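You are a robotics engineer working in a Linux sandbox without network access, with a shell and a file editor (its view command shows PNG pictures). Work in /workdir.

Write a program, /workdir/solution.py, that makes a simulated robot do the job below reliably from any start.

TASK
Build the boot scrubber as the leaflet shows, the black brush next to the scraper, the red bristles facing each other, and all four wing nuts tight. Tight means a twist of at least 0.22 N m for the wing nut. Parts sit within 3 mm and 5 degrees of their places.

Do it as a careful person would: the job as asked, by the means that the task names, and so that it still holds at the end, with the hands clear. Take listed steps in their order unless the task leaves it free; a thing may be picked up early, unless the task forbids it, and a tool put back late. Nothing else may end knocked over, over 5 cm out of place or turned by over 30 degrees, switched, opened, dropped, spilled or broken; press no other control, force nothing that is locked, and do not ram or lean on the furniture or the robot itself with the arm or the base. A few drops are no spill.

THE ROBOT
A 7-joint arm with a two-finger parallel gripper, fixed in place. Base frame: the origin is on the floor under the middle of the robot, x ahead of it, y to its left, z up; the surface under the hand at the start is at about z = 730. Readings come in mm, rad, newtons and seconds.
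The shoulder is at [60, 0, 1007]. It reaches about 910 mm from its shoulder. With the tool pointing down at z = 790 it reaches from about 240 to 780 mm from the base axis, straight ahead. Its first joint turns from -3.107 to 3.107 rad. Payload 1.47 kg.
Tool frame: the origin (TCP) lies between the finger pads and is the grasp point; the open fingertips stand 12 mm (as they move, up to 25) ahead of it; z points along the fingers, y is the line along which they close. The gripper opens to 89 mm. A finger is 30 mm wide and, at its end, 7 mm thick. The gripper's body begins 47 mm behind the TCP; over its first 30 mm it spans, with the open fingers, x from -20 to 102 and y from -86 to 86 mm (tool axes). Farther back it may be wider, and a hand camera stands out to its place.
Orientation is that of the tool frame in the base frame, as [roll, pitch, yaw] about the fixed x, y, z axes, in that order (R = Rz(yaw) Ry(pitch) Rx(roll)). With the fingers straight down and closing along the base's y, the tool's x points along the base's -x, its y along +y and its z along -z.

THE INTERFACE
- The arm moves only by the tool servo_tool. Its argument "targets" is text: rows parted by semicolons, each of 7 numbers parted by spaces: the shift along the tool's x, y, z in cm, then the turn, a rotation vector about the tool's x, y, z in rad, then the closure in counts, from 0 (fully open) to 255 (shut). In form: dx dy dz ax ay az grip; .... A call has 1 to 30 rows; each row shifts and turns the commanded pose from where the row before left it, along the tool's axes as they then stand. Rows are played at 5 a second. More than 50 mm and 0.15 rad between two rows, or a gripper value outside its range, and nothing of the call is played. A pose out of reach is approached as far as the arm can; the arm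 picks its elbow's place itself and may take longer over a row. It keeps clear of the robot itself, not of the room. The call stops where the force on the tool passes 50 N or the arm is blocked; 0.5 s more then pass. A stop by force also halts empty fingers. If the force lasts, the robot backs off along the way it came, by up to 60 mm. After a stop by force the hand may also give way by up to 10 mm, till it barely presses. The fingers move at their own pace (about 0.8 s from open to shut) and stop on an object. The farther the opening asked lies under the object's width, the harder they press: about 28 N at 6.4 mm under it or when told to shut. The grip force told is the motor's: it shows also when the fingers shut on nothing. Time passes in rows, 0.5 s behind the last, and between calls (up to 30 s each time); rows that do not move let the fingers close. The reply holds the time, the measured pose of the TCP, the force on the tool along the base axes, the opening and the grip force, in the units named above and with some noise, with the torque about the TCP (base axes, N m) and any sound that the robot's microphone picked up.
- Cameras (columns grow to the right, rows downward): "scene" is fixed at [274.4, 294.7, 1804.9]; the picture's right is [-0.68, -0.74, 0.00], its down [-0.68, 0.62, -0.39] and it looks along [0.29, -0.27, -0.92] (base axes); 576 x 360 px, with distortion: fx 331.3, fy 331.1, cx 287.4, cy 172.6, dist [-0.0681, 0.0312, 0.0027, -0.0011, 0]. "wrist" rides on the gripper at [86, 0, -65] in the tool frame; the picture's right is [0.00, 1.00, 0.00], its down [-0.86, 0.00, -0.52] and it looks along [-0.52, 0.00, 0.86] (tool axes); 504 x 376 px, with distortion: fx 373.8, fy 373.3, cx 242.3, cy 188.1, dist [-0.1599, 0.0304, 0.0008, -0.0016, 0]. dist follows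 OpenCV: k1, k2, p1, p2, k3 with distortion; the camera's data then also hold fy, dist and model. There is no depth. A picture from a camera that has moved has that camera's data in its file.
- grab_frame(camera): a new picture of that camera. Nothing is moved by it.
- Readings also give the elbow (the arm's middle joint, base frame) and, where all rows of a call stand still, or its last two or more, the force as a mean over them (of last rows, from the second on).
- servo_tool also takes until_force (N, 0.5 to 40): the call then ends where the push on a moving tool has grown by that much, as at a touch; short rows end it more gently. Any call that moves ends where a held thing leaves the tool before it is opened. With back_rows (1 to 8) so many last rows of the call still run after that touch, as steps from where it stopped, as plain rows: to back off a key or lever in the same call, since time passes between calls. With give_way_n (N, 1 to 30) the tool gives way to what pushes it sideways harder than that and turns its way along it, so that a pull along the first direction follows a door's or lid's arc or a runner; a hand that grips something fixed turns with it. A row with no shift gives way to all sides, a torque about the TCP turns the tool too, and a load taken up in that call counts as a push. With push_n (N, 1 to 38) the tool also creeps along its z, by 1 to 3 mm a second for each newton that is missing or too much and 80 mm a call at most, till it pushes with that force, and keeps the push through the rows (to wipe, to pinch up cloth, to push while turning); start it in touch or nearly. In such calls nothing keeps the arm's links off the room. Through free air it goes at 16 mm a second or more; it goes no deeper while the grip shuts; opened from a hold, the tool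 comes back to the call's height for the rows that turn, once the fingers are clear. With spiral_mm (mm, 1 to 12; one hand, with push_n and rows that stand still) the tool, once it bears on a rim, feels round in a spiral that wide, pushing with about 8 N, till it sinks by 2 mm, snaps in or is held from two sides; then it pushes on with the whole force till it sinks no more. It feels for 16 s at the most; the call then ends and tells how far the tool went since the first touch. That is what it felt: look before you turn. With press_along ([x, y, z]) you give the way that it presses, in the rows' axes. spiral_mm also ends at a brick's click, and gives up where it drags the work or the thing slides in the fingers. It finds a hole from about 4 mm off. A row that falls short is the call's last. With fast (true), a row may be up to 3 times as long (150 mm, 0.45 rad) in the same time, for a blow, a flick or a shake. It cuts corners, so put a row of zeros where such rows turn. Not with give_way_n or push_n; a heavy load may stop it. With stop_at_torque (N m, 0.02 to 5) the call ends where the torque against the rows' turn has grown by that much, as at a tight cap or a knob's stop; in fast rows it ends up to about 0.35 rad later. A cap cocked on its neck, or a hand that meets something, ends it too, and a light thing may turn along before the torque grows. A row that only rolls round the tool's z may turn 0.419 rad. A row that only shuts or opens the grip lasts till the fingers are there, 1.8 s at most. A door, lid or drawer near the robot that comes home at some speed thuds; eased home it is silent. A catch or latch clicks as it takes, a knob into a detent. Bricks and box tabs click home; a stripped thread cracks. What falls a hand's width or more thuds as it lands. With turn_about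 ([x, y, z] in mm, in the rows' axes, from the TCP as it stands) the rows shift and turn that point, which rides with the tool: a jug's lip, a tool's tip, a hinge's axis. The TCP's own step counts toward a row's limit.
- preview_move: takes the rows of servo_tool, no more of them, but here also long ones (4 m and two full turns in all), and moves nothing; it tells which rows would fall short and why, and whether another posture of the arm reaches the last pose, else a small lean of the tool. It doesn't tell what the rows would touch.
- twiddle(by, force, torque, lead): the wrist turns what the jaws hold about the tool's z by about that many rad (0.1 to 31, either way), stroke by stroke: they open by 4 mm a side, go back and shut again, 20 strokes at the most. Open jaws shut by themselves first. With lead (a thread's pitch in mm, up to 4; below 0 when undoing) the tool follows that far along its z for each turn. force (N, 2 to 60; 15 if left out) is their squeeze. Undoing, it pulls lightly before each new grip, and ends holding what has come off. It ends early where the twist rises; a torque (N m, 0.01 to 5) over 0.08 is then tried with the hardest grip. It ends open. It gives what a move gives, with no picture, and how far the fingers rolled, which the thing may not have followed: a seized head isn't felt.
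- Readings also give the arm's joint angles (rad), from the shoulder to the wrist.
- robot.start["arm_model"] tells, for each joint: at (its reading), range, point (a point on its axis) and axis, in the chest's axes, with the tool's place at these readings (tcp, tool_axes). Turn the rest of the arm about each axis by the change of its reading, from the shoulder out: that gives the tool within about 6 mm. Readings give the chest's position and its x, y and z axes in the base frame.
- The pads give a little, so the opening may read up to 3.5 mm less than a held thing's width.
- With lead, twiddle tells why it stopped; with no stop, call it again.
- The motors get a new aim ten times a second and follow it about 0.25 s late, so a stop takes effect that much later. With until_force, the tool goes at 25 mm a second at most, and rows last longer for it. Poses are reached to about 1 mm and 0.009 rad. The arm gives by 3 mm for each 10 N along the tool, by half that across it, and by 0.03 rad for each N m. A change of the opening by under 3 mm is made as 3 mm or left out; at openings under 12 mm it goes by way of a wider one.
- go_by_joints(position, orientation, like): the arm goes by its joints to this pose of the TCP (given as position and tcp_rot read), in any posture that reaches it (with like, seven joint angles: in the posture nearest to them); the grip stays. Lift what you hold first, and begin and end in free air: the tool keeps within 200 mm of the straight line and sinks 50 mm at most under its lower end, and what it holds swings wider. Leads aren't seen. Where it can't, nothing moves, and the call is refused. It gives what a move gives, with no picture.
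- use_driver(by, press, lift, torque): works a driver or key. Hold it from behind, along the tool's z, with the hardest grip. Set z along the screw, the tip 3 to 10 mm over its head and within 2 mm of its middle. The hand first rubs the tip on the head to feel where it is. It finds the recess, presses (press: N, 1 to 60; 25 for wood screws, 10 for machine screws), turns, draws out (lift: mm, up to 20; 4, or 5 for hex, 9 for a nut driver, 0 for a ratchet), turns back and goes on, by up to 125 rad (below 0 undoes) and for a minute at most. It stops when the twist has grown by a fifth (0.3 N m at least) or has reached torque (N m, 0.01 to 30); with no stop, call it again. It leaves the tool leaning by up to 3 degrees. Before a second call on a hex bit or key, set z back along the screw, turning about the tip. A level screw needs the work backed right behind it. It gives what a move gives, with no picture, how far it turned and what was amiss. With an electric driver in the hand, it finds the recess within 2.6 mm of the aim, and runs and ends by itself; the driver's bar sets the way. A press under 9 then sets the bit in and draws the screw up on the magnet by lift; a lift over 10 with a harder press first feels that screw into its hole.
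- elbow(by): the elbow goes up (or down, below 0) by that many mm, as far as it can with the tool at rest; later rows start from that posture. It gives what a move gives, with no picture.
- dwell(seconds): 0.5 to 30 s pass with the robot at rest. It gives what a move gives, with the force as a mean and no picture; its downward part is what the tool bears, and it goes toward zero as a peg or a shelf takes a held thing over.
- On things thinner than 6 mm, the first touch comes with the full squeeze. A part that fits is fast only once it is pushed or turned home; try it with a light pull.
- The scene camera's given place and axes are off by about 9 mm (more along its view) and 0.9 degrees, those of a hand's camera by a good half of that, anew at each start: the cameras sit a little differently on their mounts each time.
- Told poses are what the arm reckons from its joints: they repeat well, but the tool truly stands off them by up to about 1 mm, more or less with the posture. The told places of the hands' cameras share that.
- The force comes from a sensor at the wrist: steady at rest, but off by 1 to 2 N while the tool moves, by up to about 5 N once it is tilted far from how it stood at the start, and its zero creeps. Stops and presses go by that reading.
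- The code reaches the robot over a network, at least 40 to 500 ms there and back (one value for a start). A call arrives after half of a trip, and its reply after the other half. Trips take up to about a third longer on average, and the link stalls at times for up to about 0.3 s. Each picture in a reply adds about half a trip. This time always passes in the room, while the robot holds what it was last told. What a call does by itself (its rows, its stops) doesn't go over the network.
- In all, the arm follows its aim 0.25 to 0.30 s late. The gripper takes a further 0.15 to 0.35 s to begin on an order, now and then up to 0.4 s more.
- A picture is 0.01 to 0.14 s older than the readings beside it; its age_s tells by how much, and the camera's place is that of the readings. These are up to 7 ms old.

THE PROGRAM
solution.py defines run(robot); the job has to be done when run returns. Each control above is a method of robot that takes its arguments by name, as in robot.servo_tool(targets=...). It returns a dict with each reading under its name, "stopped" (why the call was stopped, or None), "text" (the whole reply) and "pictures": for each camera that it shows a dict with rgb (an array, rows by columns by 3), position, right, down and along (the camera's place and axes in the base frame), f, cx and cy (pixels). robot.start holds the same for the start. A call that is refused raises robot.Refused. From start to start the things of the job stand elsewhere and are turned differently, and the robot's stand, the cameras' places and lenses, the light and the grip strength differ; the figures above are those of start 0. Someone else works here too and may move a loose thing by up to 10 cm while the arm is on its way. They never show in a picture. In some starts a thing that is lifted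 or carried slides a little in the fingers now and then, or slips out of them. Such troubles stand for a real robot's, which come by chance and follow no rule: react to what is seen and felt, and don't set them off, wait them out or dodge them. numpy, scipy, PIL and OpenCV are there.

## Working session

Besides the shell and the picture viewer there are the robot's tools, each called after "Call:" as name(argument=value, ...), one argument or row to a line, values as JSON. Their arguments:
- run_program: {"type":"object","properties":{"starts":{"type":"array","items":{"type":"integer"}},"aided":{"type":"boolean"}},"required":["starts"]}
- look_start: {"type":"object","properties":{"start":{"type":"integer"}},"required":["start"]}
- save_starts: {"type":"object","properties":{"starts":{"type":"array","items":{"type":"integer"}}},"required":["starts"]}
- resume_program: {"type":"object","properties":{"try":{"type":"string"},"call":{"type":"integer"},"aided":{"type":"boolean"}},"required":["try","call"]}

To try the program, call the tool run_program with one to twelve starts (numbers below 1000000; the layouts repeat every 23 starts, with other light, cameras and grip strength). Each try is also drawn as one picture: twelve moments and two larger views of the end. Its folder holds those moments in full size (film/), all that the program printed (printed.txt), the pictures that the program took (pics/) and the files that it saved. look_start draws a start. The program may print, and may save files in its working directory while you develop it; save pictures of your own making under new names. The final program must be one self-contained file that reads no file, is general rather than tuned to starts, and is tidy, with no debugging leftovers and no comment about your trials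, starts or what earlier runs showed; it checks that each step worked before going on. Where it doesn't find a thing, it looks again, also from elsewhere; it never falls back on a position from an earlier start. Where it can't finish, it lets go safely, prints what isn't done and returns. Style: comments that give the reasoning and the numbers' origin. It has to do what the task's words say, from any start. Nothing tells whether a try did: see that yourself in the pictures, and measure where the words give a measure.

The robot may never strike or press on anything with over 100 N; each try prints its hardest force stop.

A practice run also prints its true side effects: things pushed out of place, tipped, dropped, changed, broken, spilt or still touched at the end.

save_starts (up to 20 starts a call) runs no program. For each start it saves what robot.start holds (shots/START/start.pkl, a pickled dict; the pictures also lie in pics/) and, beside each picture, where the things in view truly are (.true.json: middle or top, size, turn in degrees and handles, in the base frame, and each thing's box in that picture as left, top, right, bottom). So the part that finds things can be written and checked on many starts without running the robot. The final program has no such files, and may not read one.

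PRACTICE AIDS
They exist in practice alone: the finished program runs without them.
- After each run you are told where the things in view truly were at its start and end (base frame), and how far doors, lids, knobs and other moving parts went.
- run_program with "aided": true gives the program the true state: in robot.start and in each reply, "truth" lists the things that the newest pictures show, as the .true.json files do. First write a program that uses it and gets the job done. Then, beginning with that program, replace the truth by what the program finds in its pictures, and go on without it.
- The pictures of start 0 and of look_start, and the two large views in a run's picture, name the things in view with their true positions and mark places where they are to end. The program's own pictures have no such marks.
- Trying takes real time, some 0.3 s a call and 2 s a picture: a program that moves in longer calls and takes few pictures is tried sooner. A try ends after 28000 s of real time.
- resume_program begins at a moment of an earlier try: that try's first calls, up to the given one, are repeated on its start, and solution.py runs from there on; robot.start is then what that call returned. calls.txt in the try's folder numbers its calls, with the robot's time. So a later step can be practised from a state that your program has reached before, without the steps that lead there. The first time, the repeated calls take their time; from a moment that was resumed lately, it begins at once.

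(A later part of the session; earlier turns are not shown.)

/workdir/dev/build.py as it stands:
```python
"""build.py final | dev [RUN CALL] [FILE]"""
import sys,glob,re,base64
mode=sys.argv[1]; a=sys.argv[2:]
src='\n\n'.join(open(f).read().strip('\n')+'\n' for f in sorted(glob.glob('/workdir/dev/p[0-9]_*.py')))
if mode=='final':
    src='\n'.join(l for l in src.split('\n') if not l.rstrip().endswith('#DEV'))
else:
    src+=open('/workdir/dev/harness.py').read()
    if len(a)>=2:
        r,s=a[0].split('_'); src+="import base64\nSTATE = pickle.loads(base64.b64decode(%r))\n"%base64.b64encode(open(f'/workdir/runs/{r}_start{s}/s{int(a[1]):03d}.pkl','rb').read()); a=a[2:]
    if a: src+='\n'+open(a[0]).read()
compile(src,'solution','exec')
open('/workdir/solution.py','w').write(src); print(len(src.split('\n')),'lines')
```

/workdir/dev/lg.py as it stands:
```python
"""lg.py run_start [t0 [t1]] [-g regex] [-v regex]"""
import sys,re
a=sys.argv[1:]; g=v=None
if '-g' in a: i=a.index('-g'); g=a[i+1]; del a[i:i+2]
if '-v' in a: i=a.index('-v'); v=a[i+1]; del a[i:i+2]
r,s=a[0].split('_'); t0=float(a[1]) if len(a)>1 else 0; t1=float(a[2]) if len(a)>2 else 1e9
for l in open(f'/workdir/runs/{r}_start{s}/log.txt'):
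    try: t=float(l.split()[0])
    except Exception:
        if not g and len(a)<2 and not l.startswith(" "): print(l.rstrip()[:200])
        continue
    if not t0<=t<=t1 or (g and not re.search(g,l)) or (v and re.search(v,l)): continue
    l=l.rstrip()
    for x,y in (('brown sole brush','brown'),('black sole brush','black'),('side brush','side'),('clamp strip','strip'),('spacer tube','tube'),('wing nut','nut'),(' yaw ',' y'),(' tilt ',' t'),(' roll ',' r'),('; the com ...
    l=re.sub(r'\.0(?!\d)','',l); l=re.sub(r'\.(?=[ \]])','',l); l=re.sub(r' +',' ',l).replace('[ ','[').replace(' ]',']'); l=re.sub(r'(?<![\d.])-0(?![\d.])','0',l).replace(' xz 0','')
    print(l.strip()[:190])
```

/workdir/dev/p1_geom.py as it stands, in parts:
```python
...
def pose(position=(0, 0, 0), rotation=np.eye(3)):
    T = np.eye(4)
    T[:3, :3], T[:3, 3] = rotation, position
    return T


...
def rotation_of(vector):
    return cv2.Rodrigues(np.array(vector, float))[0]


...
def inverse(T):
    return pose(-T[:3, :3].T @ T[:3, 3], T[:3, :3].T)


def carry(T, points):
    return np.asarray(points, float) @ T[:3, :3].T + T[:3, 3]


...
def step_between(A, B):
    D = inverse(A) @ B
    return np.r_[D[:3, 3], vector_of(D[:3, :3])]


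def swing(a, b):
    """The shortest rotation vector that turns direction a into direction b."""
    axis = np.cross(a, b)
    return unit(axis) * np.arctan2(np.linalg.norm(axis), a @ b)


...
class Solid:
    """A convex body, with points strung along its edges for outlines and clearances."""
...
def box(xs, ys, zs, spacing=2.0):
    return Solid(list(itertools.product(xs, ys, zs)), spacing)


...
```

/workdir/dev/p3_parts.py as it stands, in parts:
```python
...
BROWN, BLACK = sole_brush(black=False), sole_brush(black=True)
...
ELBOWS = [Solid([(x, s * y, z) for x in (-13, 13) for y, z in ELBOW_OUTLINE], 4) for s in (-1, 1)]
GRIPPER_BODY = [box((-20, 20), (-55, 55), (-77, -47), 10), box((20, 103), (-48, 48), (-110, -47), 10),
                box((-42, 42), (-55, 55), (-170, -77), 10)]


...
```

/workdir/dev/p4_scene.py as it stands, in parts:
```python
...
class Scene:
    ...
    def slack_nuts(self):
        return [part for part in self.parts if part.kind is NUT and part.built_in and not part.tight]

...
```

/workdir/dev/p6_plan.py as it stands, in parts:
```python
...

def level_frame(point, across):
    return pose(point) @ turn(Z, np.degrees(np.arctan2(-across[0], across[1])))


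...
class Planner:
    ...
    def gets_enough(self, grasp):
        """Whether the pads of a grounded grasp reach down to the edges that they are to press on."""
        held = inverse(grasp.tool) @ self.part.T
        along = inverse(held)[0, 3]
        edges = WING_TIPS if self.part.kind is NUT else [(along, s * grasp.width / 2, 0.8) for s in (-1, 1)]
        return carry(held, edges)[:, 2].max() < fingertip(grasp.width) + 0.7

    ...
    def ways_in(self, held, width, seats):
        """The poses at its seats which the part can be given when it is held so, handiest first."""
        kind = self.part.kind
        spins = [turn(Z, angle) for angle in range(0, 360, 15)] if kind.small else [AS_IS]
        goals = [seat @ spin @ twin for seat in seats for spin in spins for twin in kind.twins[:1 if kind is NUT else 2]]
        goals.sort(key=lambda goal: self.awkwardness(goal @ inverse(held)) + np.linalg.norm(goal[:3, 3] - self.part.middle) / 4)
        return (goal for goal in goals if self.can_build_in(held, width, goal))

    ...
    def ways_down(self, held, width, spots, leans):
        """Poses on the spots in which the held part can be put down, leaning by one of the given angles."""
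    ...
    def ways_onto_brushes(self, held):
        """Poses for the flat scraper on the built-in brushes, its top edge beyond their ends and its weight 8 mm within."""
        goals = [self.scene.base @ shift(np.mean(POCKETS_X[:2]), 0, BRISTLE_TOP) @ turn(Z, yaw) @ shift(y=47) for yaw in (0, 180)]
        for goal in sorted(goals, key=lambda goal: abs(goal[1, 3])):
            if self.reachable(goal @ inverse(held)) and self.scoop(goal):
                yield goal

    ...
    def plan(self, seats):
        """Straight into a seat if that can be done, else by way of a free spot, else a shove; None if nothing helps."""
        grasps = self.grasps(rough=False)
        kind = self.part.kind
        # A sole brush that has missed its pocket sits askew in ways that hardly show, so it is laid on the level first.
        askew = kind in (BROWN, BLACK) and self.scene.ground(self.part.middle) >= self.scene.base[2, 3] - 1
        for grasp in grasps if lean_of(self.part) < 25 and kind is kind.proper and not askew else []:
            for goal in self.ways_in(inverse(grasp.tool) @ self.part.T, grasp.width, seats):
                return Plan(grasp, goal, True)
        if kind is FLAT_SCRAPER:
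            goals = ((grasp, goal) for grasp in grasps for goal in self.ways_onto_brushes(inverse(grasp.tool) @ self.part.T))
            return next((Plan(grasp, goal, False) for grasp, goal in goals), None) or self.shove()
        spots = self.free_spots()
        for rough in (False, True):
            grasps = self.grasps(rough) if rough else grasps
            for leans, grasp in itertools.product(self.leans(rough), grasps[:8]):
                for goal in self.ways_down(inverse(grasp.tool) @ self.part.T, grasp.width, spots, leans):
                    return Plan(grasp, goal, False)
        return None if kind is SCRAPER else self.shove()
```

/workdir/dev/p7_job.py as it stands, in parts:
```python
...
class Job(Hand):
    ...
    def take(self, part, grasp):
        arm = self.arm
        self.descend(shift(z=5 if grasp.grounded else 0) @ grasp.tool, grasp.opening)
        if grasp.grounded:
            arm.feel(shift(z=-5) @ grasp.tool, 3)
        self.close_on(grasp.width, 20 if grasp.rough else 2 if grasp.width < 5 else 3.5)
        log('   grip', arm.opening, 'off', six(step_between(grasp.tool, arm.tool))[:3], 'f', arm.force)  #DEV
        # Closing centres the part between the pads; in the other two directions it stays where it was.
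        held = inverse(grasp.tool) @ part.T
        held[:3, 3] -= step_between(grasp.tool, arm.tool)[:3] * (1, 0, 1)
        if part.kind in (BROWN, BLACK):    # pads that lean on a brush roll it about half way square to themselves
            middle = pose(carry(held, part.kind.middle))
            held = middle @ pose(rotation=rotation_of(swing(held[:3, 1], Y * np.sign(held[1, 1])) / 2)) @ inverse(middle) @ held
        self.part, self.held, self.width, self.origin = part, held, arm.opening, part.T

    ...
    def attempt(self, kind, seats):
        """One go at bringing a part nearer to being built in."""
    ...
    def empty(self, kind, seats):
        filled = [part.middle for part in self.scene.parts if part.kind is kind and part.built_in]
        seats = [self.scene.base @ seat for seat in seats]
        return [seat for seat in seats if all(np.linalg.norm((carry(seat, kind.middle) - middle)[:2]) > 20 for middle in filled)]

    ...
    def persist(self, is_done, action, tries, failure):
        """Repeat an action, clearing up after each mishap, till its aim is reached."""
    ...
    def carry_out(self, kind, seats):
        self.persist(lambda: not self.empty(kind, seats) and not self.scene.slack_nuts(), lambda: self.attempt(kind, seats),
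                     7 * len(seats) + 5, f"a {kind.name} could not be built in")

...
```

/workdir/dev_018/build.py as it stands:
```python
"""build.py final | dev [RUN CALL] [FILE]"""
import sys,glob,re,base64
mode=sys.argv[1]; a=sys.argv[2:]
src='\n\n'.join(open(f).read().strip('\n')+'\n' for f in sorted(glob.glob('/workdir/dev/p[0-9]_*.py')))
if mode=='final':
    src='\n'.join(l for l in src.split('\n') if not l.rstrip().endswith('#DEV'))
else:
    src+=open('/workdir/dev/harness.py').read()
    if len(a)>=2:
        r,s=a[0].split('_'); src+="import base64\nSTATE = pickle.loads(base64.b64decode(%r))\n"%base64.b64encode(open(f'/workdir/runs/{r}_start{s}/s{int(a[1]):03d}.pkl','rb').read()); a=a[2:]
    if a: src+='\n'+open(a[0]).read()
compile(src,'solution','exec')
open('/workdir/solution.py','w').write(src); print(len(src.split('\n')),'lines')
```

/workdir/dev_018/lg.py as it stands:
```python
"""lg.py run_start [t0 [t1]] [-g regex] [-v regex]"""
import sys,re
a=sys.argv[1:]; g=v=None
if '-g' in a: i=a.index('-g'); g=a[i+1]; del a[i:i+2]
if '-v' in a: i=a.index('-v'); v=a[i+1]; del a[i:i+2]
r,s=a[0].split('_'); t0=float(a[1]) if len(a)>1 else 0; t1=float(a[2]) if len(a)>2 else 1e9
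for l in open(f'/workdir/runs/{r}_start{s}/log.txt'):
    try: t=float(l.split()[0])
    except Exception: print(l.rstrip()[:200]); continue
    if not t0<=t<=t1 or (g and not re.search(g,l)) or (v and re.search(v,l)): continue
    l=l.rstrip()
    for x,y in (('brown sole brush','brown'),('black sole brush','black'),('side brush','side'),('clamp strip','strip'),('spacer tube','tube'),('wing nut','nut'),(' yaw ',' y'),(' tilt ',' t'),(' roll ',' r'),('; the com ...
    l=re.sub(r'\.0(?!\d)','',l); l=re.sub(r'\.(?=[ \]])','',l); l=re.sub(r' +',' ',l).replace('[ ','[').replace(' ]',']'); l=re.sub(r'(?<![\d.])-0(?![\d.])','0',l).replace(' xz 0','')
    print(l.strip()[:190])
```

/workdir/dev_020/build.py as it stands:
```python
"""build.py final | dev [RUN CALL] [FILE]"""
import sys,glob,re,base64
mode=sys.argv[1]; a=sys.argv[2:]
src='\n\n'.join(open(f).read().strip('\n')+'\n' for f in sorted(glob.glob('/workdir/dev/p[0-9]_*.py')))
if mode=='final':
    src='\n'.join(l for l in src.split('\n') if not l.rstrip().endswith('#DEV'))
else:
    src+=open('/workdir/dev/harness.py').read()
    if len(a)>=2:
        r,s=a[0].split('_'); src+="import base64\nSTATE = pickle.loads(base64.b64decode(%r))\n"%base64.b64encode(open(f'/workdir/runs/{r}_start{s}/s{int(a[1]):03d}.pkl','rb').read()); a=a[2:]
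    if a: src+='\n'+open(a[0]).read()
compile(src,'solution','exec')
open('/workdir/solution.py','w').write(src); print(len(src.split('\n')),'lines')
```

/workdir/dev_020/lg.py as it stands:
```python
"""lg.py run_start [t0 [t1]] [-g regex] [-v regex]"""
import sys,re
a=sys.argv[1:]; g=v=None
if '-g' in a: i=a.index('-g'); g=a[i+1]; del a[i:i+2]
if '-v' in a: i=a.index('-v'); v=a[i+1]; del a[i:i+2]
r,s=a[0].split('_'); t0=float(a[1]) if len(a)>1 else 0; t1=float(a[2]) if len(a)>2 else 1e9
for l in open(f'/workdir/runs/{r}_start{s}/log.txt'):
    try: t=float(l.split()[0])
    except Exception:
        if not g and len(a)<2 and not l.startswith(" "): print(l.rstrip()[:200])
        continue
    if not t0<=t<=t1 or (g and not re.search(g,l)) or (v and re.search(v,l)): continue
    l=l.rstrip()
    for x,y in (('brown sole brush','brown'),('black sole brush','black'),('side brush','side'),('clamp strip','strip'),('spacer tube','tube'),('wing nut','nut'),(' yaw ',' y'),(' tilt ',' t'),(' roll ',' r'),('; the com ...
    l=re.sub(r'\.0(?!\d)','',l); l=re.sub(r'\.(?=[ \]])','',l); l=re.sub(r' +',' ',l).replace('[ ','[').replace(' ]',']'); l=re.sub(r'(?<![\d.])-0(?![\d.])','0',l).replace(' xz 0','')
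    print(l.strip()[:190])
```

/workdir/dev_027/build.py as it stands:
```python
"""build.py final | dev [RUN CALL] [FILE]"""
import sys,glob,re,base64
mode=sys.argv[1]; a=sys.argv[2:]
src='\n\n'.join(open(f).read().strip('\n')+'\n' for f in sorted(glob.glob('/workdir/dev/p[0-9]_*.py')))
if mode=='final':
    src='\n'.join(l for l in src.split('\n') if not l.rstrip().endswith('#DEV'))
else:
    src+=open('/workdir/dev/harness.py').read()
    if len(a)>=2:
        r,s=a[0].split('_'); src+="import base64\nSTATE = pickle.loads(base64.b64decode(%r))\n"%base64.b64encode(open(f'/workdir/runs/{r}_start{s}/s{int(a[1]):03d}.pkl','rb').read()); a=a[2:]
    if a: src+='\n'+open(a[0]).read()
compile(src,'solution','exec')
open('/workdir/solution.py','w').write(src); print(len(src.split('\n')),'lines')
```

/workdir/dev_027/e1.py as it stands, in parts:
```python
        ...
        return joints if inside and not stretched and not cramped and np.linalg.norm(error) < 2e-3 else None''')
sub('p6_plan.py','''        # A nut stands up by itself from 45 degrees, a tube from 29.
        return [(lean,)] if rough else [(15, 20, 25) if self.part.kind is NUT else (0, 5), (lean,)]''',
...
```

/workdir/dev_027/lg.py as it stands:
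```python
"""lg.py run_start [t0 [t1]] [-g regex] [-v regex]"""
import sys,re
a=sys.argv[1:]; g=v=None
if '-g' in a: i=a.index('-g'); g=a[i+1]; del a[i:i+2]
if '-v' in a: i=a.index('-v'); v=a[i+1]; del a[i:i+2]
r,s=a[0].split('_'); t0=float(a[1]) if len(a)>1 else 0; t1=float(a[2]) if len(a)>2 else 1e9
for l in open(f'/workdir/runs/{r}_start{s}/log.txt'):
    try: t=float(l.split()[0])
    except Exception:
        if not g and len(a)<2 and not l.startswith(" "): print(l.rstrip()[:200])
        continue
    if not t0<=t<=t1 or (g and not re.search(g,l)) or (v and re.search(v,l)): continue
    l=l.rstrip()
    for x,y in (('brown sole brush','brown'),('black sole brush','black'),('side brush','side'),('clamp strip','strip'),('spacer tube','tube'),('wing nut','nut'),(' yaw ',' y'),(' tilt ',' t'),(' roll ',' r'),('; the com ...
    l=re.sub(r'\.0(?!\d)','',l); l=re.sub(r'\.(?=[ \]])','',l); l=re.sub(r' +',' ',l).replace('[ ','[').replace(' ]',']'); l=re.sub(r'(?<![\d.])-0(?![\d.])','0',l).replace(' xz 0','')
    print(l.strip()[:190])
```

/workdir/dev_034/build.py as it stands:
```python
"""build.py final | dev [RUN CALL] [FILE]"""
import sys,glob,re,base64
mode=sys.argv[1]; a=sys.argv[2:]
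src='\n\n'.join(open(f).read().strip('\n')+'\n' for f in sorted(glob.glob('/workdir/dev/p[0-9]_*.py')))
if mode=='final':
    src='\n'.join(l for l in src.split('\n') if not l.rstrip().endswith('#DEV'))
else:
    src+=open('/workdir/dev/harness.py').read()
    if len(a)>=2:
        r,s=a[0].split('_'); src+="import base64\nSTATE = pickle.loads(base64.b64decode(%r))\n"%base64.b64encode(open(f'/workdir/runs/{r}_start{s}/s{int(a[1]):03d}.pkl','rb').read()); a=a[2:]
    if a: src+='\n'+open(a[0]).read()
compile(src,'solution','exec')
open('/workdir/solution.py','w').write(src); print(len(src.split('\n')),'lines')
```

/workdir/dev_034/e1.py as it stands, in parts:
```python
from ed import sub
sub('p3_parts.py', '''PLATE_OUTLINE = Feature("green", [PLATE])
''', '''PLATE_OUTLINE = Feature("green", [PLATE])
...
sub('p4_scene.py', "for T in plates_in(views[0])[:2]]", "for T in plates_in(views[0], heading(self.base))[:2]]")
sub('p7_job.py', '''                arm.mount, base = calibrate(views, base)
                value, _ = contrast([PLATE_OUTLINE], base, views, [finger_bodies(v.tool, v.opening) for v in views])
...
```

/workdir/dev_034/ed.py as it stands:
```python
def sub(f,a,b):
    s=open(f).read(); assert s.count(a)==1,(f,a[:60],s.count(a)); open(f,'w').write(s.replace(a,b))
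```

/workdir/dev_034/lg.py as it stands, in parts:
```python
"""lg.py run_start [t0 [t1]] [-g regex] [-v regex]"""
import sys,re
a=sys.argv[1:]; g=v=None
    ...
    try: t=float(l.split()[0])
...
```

```bash
cd /workdir/dev; cat t7.py; for r in ../runs/034_start* ../runs/030_start*; do n=$(basename $r | sed 's/_start/_/'); echo -n "$n:$(python3 lg.py $n | grep -c 'fetch nut') "; done; echo
cat > e2.py <<'EOF'
from ed import sub
sub('p3_parts.py','''GRIPPER_BODY = [box((-20, 20), (-55, 55), (-77, -47), 10), box((20, 103), (-48, 48), (-110, -47), 10),
                box((-42, 42), (-55, 55), (-170, -77), 10)]
''','''# The palm, the camera, and the housing behind them, which widens to the wrist's 55 mm all round.
GRIPPER_BODY = [box((-20, 20), (-55, 55), (-77, -47), 10), box((20, 103), (-48, 48), (-110, -47), 10),
                Solid([(s * x, y, z) for x, z in ((42, -77), (55, -100), (55, -170)) for s in (-1, 1) for y in (-55, 55)], 10)]
''')
sub('p6_plan.py','''def level_frame(point, across):''','''def as_held(part, tool):
    """A part's pose in the tool frame once the fingers have closed on it."""
    held = inverse(tool) @ part.T
    if part.kind in (BROWN, BLACK):    # pads that lean on a brush roll it about half way square to themselves
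        middle = pose(carry(held, part.kind.middle))
        held = middle @ pose(rotation=rotation_of(swing(held[:3, 1], Y * np.sign(held[1, 1])) / 2)) @ inverse(middle) @ held
    return held


def level_frame(point, across):''')
sub('p6_plan.py','''        held = inverse(grasp.tool) @ self.part.T
        along''','''        held = as_held(self.part, grasp.tool)
        along''')
sub('p6_plan.py','self.ways_in(inverse(grasp.tool) @ self.part.T, grasp.width, seats)','self.ways_in(as_held(self.part, grasp.tool), grasp.width, seats)')
sub('p6_plan.py','self.ways_onto_brushes(inverse(grasp.tool) @ self.part.T))','self.ways_onto_brushes(as_held(self.part, grasp.tool)))')
sub('p6_plan.py','self.ways_down(inverse(grasp.tool) @ self.part.T, grasp.width, spots, leans)','self.ways_down(as_held(self.part, grasp.tool), grasp.width, spots, leans)')
sub('p7_job.py','''        held = inverse(grasp.tool) @ part.T
        held[:3, 3] -= step_between(grasp.tool, arm.tool)[:3] * (1, 0, 1)
        if part.kind in (BROWN, BLACK):    # pads that lean on a brush roll it about half way square to themselves
            middle = pose(carry(held, part.kind.middle))
            held = middle @ pose(rotation=rotation_of(swing(held[:3, 1], Y * np.sign(held[1, 1])) / 2)) @ inverse(middle) @ held
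''','''        held = as_held(part, grasp.tool)
        held[:3, 3] -= step_between(grasp.tool, arm.tool)[:3] * (1, 0, 1)
''')
sub('p7_job.py','''        self.persist(lambda: not self.empty(kind, seats) and not self.scene.slack_nuts(), lambda: self.attempt(kind, seats),
                     7 * len(seats) + 5, f''','''        # A nut that lies on its head takes three goes when all is well; the rest are for mishaps.
        self.persist(lambda: not self.empty(kind, seats) and not self.scene.slack_nuts(), lambda: self.attempt(kind, seats),
                     12 * len(seats) + 5, f''')
EOF
python3 t7.py 034_241 034_245 034_248 034_251 034_254 > /tmp/before.txt 2>&1; python3 e2.py; python3 t7.py 034_241 034_245 034_248 034_251 034_254 > /tmp/after.txt 2>&1; wc -l /tmp/before.txt; diff /tmp/before.txt /tmp/after.txt | cut -c1-200 | head -70
```

```text
"""offline plan regression: t7.py RUN..."""
from off import *
from multiprocessing import Pool
def one(a):
    run,call=a
    job=job_at(run,call); sc=job.scene
    if sc.slack_nuts(): return ''
    for kind,seats in STEPS:
        seats=job.empty(kind,seats)
        if seats: break
    else: return ''
    if not sc.loose(kind): return ''
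    part = min(sc.loose(kind), key=lambda p: (p.tries, lean_of(p) > 35, np.linalg.norm(p.middle[:2])))
    t=time.time()
    plan=Planner(sc,job.kinematics,part,job.arm.target).plan(seats)
    s='None' if plan is None else 'shove' if isinstance(plan,Shove) else ('final' if plan.final else 'stage %s lean %.0f %s'%(plan.goal[:3,3].round(),lean_of(Part(kind,plan.goal)),attitude(plan.goal @ inverse(part.T) @ plan.grasp.tool)))+' cost %.0f'%plan.grasp.cost
    if s.startswith('final') and plan.grasp.cost<25 and time.time()-t<3: return ''
    return f'{run} {call} {desc(part)[:52]} -> {s} {time.time()-t:.1f}s'
if __name__=='__main__':
    L=[(r,c) for r in sys.argv[1:] for c in calls(r)]
    with Pool(os.cpu_count()) as p:
        for s in p.map(one,L,1):
            if s: print(s)
034_241:8 034_243:8 034_244:8 034_245:11 034_246:12 034_247:11 034_248:7 034_249:11 034_250:7 034_251:8 034_252:12 034_254:23 030_184:9 030_185:13 030_186:10 030_187:9 030_188:16 030_189:11 030_190:10 030_191:10 030_192:17 030_193:10 030_194:8 030_196:9 
58 /tmp/before.txt
1c1
< 034_241 64 black sole brush [ 777.7 -308.7  760.3] yaw 90 tilt  -> stage [387. -69. 730.] lean 0 yaw 8 tilt 10 roll -14 cost 138 1.2s
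---
> 034_241 64 black sole brush [ 777.7 -308.7  760.3] yaw 90 tilt  -> stage [387. -69. 730.] lean 0 yaw 8 tilt 10 roll -14 cost 138 1.3s
4c4
< 034_241 253 clamp strip [697.3 163.4 752. ] yaw -0 tilt 0 xz -0  -> final cost 32 0.8s
---
> 034_241 253 clamp strip [697.3 163.4 752. ] yaw -0 tilt 0 xz -0  -> final cost 32 0.7s
7c7
< 034_241 362 wing nut [ 498.3 -136.8  749.1] yaw 141 tilt 89 xz 1 -> stage [447. -91. 732.] lean 15 yaw 70 tilt 74 roll -0 cost 30 0.3s
---
> 034_241 362 wing nut [ 498.3 -136.8  749.1] yaw 141 tilt 89 xz 1 -> stage [445. -91. 733.] lean 20 yaw 50 tilt 69 roll -0 cost 30 0.4s
10,12c10,12
< 034_245 34 brown sole brush [ 705.  -358.5  761.3] yaw 90 tilt  -> final cost 39 0.9s
< 034_245 52 black sole brush [ 799.7 -342.3  761.4] yaw -2 tilt  -> final cost 30 0.8s
< 034_245 219 clamp strip [696.6 113.6 753.6] yaw -0 tilt 0 xz -0  -> final cost 32 0.7s
---
> 034_245 34 brown sole brush [ 705.  -358.5  761.3] yaw 90 tilt  -> final cost 39 0.8s
> 034_245 52 black sole brush [ 799.7 -342.3  761.4] yaw -2 tilt  -> final cost 34 0.7s
> 034_245 219 clamp strip [696.6 113.6 753.6] yaw -0 tilt 0 xz -0  -> final cost 32 0.8s
16,19c16,19
< 034_245 389 wing nut [ 503.7 -281.   750.3] yaw -109 tilt 89 xz  -> stage [ 445. -200.  733.] lean 15 yaw 40 tilt 74 roll -0 cost 30 0.2s
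< 034_245 457 wing nut [ 480.2 -404.3  739.5] yaw -4 tilt 89 xz 21 -> stage [ 438. -273.  739.] lean 89 yaw 55 tilt -0 roll 0 cost 113 0.2s
< 034_245 474 wing nut [ 447.2 -278.6  738.1] yaw 57 tilt 89 xz 20 -> stage [ 534. -220.  744.] lean 15 yaw 28 tilt 74 roll 0 cost 34 0.3s
< 034_245 507 wing nut [ 447.1 -138.1  737.9] yaw 109 tilt 90 xz 0 -> stage [ 445. -101.  733.] lean 15 yaw 59 tilt 75 roll 0 cost 30 0.3s
---
> 034_245 389 wing nut [ 503.7 -281.   750.3] yaw -109 tilt 89 xz  -> stage [ 534. -219.  744.] lean 15 yaw 20 tilt 74 roll -0 cost 30 0.4s
> 034_245 457 wing nut [ 480.2 -404.3  739.5] yaw -4 tilt 89 xz 21 -> stage [ 438. -273.  739.] lean 89 yaw 55 tilt -0 roll 0 cost 113 0.3s
> 034_245 474 wing nut [ 447.2 -278.6  738.1] yaw 57 tilt 89 xz 20 -> stage [ 534. -220.  744.] lean 15 yaw 28 tilt 74 roll 0 cost 34 0.4s
> 034_245 507 wing nut [ 447.1 -138.1  737.9] yaw 109 tilt 90 xz 0 -> stage [ 534. -219.  744.] lean 15 yaw 19 tilt 75 roll 0 cost 30 0.4s
21,23c21,23
< 034_248 59 black sole brush [ 777.6 -360.4  760.1] yaw 90 tilt  -> stage [402. -82. 730.] lean 0 yaw -13 tilt 9 roll -20 cost 150 1.2s
< 034_248 265 clamp strip [697.5 110.9 751.8] yaw 0 tilt 0 xz -0 v -> final cost 32 0.8s
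< 034_248 282 clamp strip [ 697.6 -232.4  751.9] yaw 0 tilt 0 xz - -> final cost 32 0.7s
---
> 034_248 59 black sole brush [ 777.6 -360.4  760.1] yaw 90 tilt  -> stage [402. -82. 730.] lean 0 yaw 7 tilt 9 roll -20 cost 150 1.3s
> 034_248 265 clamp strip [697.5 110.9 751.8] yaw 0 tilt 0 xz -0 v -> final cost 32 0.7s
> 034_248 282 clamp strip [ 697.6 -232.4  751.9] yaw 0 tilt 0 xz - -> final cost 32 0.6s
25c25
< 034_248 416 wing nut [ 448.9 -308.2  737.8] yaw -108 tilt 92 xz  -> stage [ 446. -223.  732.] lean 15 yaw 42 tilt 77 roll -0 cost 30 0.3s
---
> 034_248 416 wing nut [ 448.9 -308.2  737.8] yaw -108 tilt 92 xz  -> stage [ 535. -222.  743.] lean 15 yaw 22 tilt 77 roll -0 cost 30 0.3s
27,39c27,39
< 034_251 53 black sole brush [ 777.1 -308.   760.5] yaw 90 tilt  -> stage [402.  12. 730.] lean 0 yaw 8 tilt 10 roll -14 cost 138 1.3s
< 034_251 145 spacer tube [555.1 295.6 759.3] yaw -4 tilt 0 xz -0  -> final cost 10 5.6s
< 034_251 222 clamp strip [697.2 164.7 752.2] yaw 0 tilt 0 xz 0 v  -> final cost 32 0.8s
< 034_251 239 clamp strip [ 697.  -179.9  752.1] yaw -0 tilt 0 xz  -> final cost 32 0.7s
< 034_251 256 wing nut [432.  -84.8 738.3] yaw 56 tilt 89 xz 1 v 0 -> stage [446. -70. 732.] lean 15 yaw 66 tilt 74 roll 0 cost 30 0.3s
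< 034_251 319 wing nut [ 435.8 -264.5  738.1] yaw 75 tilt 95 xz 2  -> stage [ 445. -190.  733.] lean 20 yaw 44 tilt 75 roll -0 cost 30 0.4s
< 034_251 387 wing nut [ 422.2 -359.1  738.3] yaw -176 tilt 89 xz  -> stage [ 445. -249.  732.] lean 15 yaw 34 tilt 74 roll 0 cost 30 0.3s
< 034_251 454 wing nut [ 527.1 -183.9  749.1] yaw 99 tilt 90 xz 20 -> stage [ 534. -168.  743.] lean 15 yaw -25 tilt 72 roll -10 cost 50 0.6s
< 034_254 71 black sole brush [ 779.3 -358.7  760. ] yaw 90 tilt  -> stage [ 374. -159.  730.] lean 0 yaw -33 tilt 9 roll -20 cost 150 1.1s
< 034_254 94 black sole brush [ 771.4 -319.9  760.1] yaw 94 tilt  -> stage [ 374. -159.  730.] lean 0 yaw -86 tilt 40 roll 0 cost 124 0.6s
< 034_254 104 black sole brush [ 771.5 -320.1  760.1] yaw 94 tilt  -> stage [ 374. -159.  730.] lean 0 yaw -86 tilt 40 roll 0 cost 124 0.6s
< 034_254 206 spacer tube [459.4 306.7 739.7] yaw 100 tilt 90 xz - -> stage [449. 221. 730.] lean 0 yaw -30 tilt 70 roll 0 cost 2 0.3s
< 034_254 263 spacer tube [592.3 359.6 739.4] yaw -7 tilt 90 xz -3 -> stage [449. 241. 766.] lean 0 yaw -37 tilt 70 roll -0 cost 2 0.3s
---
> 034_251 53 black sole brush [ 777.1 -308.   760.5] yaw 90 tilt  -> stage [402.  12. 730.] lean 0 yaw 28 tilt 10 roll -14 cost 138 1.2s
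> 034_251 145 spacer tube [555.1 295.6 759.3] yaw -4 tilt 0 xz -0  -> final cost 10 4.8s
> 034_251 222 clamp strip [697.2 164.7 752.2] yaw 0 tilt 0 xz 0 v  -> final cost 32 0.6s
> 034_251 239 clamp strip [ 697.  -179.9  752.1] yaw -0 tilt 0 xz  -> final cost 32 0.6s
> 034_251 256 wing nut [432.  -84.8 738.3] yaw 56 tilt 89 xz 1 v 0 -> stage [446. -70. 732.] lean 15 yaw 66 tilt 74 roll 0 cost 30 0.2s
> 034_251 319 wing nut [ 435.8 -264.5  738.1] yaw 75 tilt 95 xz 2  -> stage [ 444. -191.  734.] lean 25 yaw 45 tilt 70 roll -0 cost 30 0.4s
> 034_251 387 wing nut [ 422.2 -359.1  738.3] yaw -176 tilt 89 xz  -> stage [ 444. -249.  733.] lean 20 yaw 34 tilt 69 roll 0 cost 30 0.3s
> 034_251 454 wing nut [ 527.1 -183.9  749.1] yaw 99 tilt 90 xz 20 -> stage [ 534. -168.  743.] lean 15 yaw -25 tilt 72 roll -10 cost 50 0.5s
> 034_254 71 black sole brush [ 779.3 -358.7  760. ] yaw 90 tilt  -> stage [ 374. -159.  730.] lean 0 yaw -13 tilt 9 roll -20 cost 150 1.1s
> 034_254 94 black sole brush [ 771.4 -319.9  760.1] yaw 94 tilt  -> stage [ 374. -159.  730.] lean 0 yaw -8 tilt 10 roll -14 cost 138 1.1s
> 034_254 104 black sole brush [ 771.5 -320.1  760.1] yaw 94 tilt  -> stage [ 374. -159.  730.] lean 0 yaw -8 tilt 10 roll -14 cost 138 1.1s
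> 034_254 206 spacer tube [459.4 306.7 739.7] yaw 100 tilt 90 xz - -> stage [449. 221. 730.] lean 0 yaw -30 tilt 70 roll 0 cost 2 0.2s
> 034_254 263 spacer tube [592.3 359.6 739.4] yaw -7 tilt 90 xz -3 -> stage [449. 241. 766.] lean 0 yaw -37 tilt 70 roll -0 cost 2 0.2s
```

```bash
cd /workdir/dev; for r in ../runs/034_start* ../runs/030_start*; do n=$(basename $r | sed 's/_start/_/'); python3 lg.py $n | awk -v n=$n '/fetch /{f=$3} /plan stage/{p=$0; sub(/.*-> /,"",p)} /put down dz/{if (f=="nut"||f=="tube") print f, p, "dz", $5}'; done | awk '{t=$6; sub(/t/,"",t); if (t+0>55) print $1, $4, $6, $7, $9}' | sort -k1,1 -k2,2 | awk '{printf "%s z%s %s %s dz %s | ", $1,$2,$3,$4,$5; if (NR%4==0) print ""}'
```

```text
nut z731.3] t75 r0 dz 3.63 | nut z731.3] t76 r0 dz 4.05 | nut z731.8] t75 r0 dz 3.9 | nut z731.9] t75 r0 dz 2.3 | 
nut z731.9] t75 r0 dz 3.25 | nut z731.9] t76 r0 dz 3.64 | nut z732.1] t74 r0 dz -0.87 | nut z732.1] t74 r0 dz 0.93 | 
nut z732.1] t75 r0 dz 0.5 | nut z732.1] t75 r0 dz 0.96 | nut z732.1] t75 r0 dz 1.6 | nut z732.1] t75 r0 dz 1.65 | 
nut z732.1] t75 r0 dz 1.79 | nut z732.1] t76 r0 dz 1.88 | nut z732.2] t75 r0 dz 1.19 | nut z732.2] t75 r0 dz 1.64 | 
nut z732.2] t75 r0 dz 1.73 | nut z732.2] t75 r0 dz 1.84 | nut z732.2] t75 r0 dz 2.57 | nut z732.2] t75 r0 dz 2.62 | 
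nut z732.2] t76 r0 dz 2.81 | nut z732.3] t74 r0 dz 0.05 | nut z732.3] t75 r0 dz 1.02 | nut z732.3] t75 r0 dz 1.36 | 
nut z732.3] t75 r0 dz 1.67 | nut z732.3] t75 r0 dz 2.07 | nut z732.3] t75 r0 dz 2.46 | nut z732.3] t76 r0 dz 4.1 | 
nut z732.3] t76 r0 dz 4.35 | nut z732.4] t74 r0 dz 0.11 | nut z732.4] t74 r0 dz 0.98 | nut z732.4] t75 r0 dz -1.26 | 
nut z732.4] t75 r0 dz 0.06 | nut z732.4] t75 r0 dz 3.14 | nut z732.4] t76 r0 dz 1.73 | nut z732.4] t76 r0 dz 3.12 | 
nut z732.4] t76 r0 dz 3.18 | nut z732.5] t58 r1 dz -0.51 | nut z732.5] t75 r0 dz 0.6 | nut z732.5] t75 r0 dz 1.6 | 
nut z732.5] t75 r0 dz 1.74 | nut z732.5] t76 r0 dz 2.74 | nut z732.5] t76 r0 dz 2.83 | nut z732.5] t76 r0 dz 2.84 | 
nut z732.5] t76 r0 dz 3.03 | nut z732.5] t76 r0 dz 3.08 | nut z732.5] t76 r0 dz 3.27 | nut z732.6] t74 r0 dz 0.29 | 
nut z732.6] t75 r0 dz 1.42 | nut z732.6] t75 r0 dz 2.06 | nut z732.6] t75 r0 dz 2.54 | nut z732.6] t76 r0 dz 2.88 | 
nut z732.6] t76 r0 dz 3.44 | nut z732.6] t77 r1 dz 4.61 | nut z732.7] t70 r0 dz 1.19 | nut z732.7] t71 r0 dz 0.94 | 
nut z732.7] t75 r0 dz 1.68 | nut z732.7] t75 r0 dz 2.29 | nut z732.8] t70 r0 dz 0.5 | nut z732.8] t75 r0 dz 2.39 | 
nut z732.8] t76 r0 dz 2.38 | nut z732] t70 r0 dz 3.88 | nut z733.2] t70 r0 dz -0.83 | nut z733.2] t71 r0 dz 0.88 | 
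nut z733.2] t72 r0 dz -0.77 | nut z733.2] t75 r0 dz 1.06 | nut z733.3] t70 r0 dz -0.36 | nut z733.3] t70 r0 dz 0.05 | 
nut z733.3] t70 r0 dz 0.44 | nut z733.3] t75 r0 dz 0.7 | nut z733.3] t76 r0 dz 2.7 | nut z733.4] t75 r0 dz 0.11 | 
nut z733.4] t75 r0 dz 2.03 | nut z733.9] t70 r0 dz -0.13 | nut z733.9] t70 r0 dz 0.22 | nut z733] t68 r-9 dz -0.94 | 
nut z742.3] t76 r0 dz 1.91 | nut z742.8] t74 r0 dz -0.9 | nut z743.1] t72 r10 dz -1.04 | nut z743.1] t72 r10 dz 3.91 | 
nut z743.1] t75 r0 dz -0.12 | nut z743.1] t75 r0 dz -0.12 | nut z743.2] t72 r-10 dz -3.25 | nut z743.3] t73 r-10 dz -0.66 | 
nut z743.4] t71 r0 dz -1.37 | nut z743.4] t76 r0 dz 0.79 | nut z743.6] t75 r0 dz 0.66 | nut z743.8] t76 r0 dz -0.31 | 
nut z744.2] t74 r0 dz -0.07 | nut z744.4] t72 r-10 dz -0.24 | tube z729.7] t70 r0 dz 0.25 | tube z730.1] t75 r0 dz 5.84 | 
tube z730.2] t70 r0 dz 0.27 | tube z730.3] t70 r0 dz -0.19 | tube z730.3] t70 r0 dz 0.23 | tube z730.3] t75 r0 dz 4.72 | 
tube z730.4] t70 r0 dz -0.45 | tube z730.4] t70 r0 dz -0.45 | tube z730.4] t70 r0 dz -1.05 | tube z730.4] t70 r0 dz 0.16 | 
tube z730.5] t70 r0 dz -6.57 | tube z730.7] t70 r0 dz 0.13 | tube z730] t65 r0 dz -2.37 | tube z731.2] t70 r0 dz -0.66 | 
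tube z765.7] t70 r0 dz -0.96 | tube z766.1] t70 r0 dz -0.22 | tube z766.1] t70 r0 dz -4.32 | tube z766.1] t70 r0 dz 0.48 | 
tube z766.2] t70 r0 dz 0.38 | tube z766.2] t70 r0 dz 0.52 | tube z766.3] t64 r0 dz 3.96 | tube z766.4] t70 r0 dz 0.23 | 
tube z766.4] t70 r0 dz 0.76 | tube z766.5] t70 r0 dz -0.67 | tube z766.5] t70 r0 dz -4.42 | 
```

```bash
cd /workdir/dev; python3 build.py dev
```

```text
2306 lines
```

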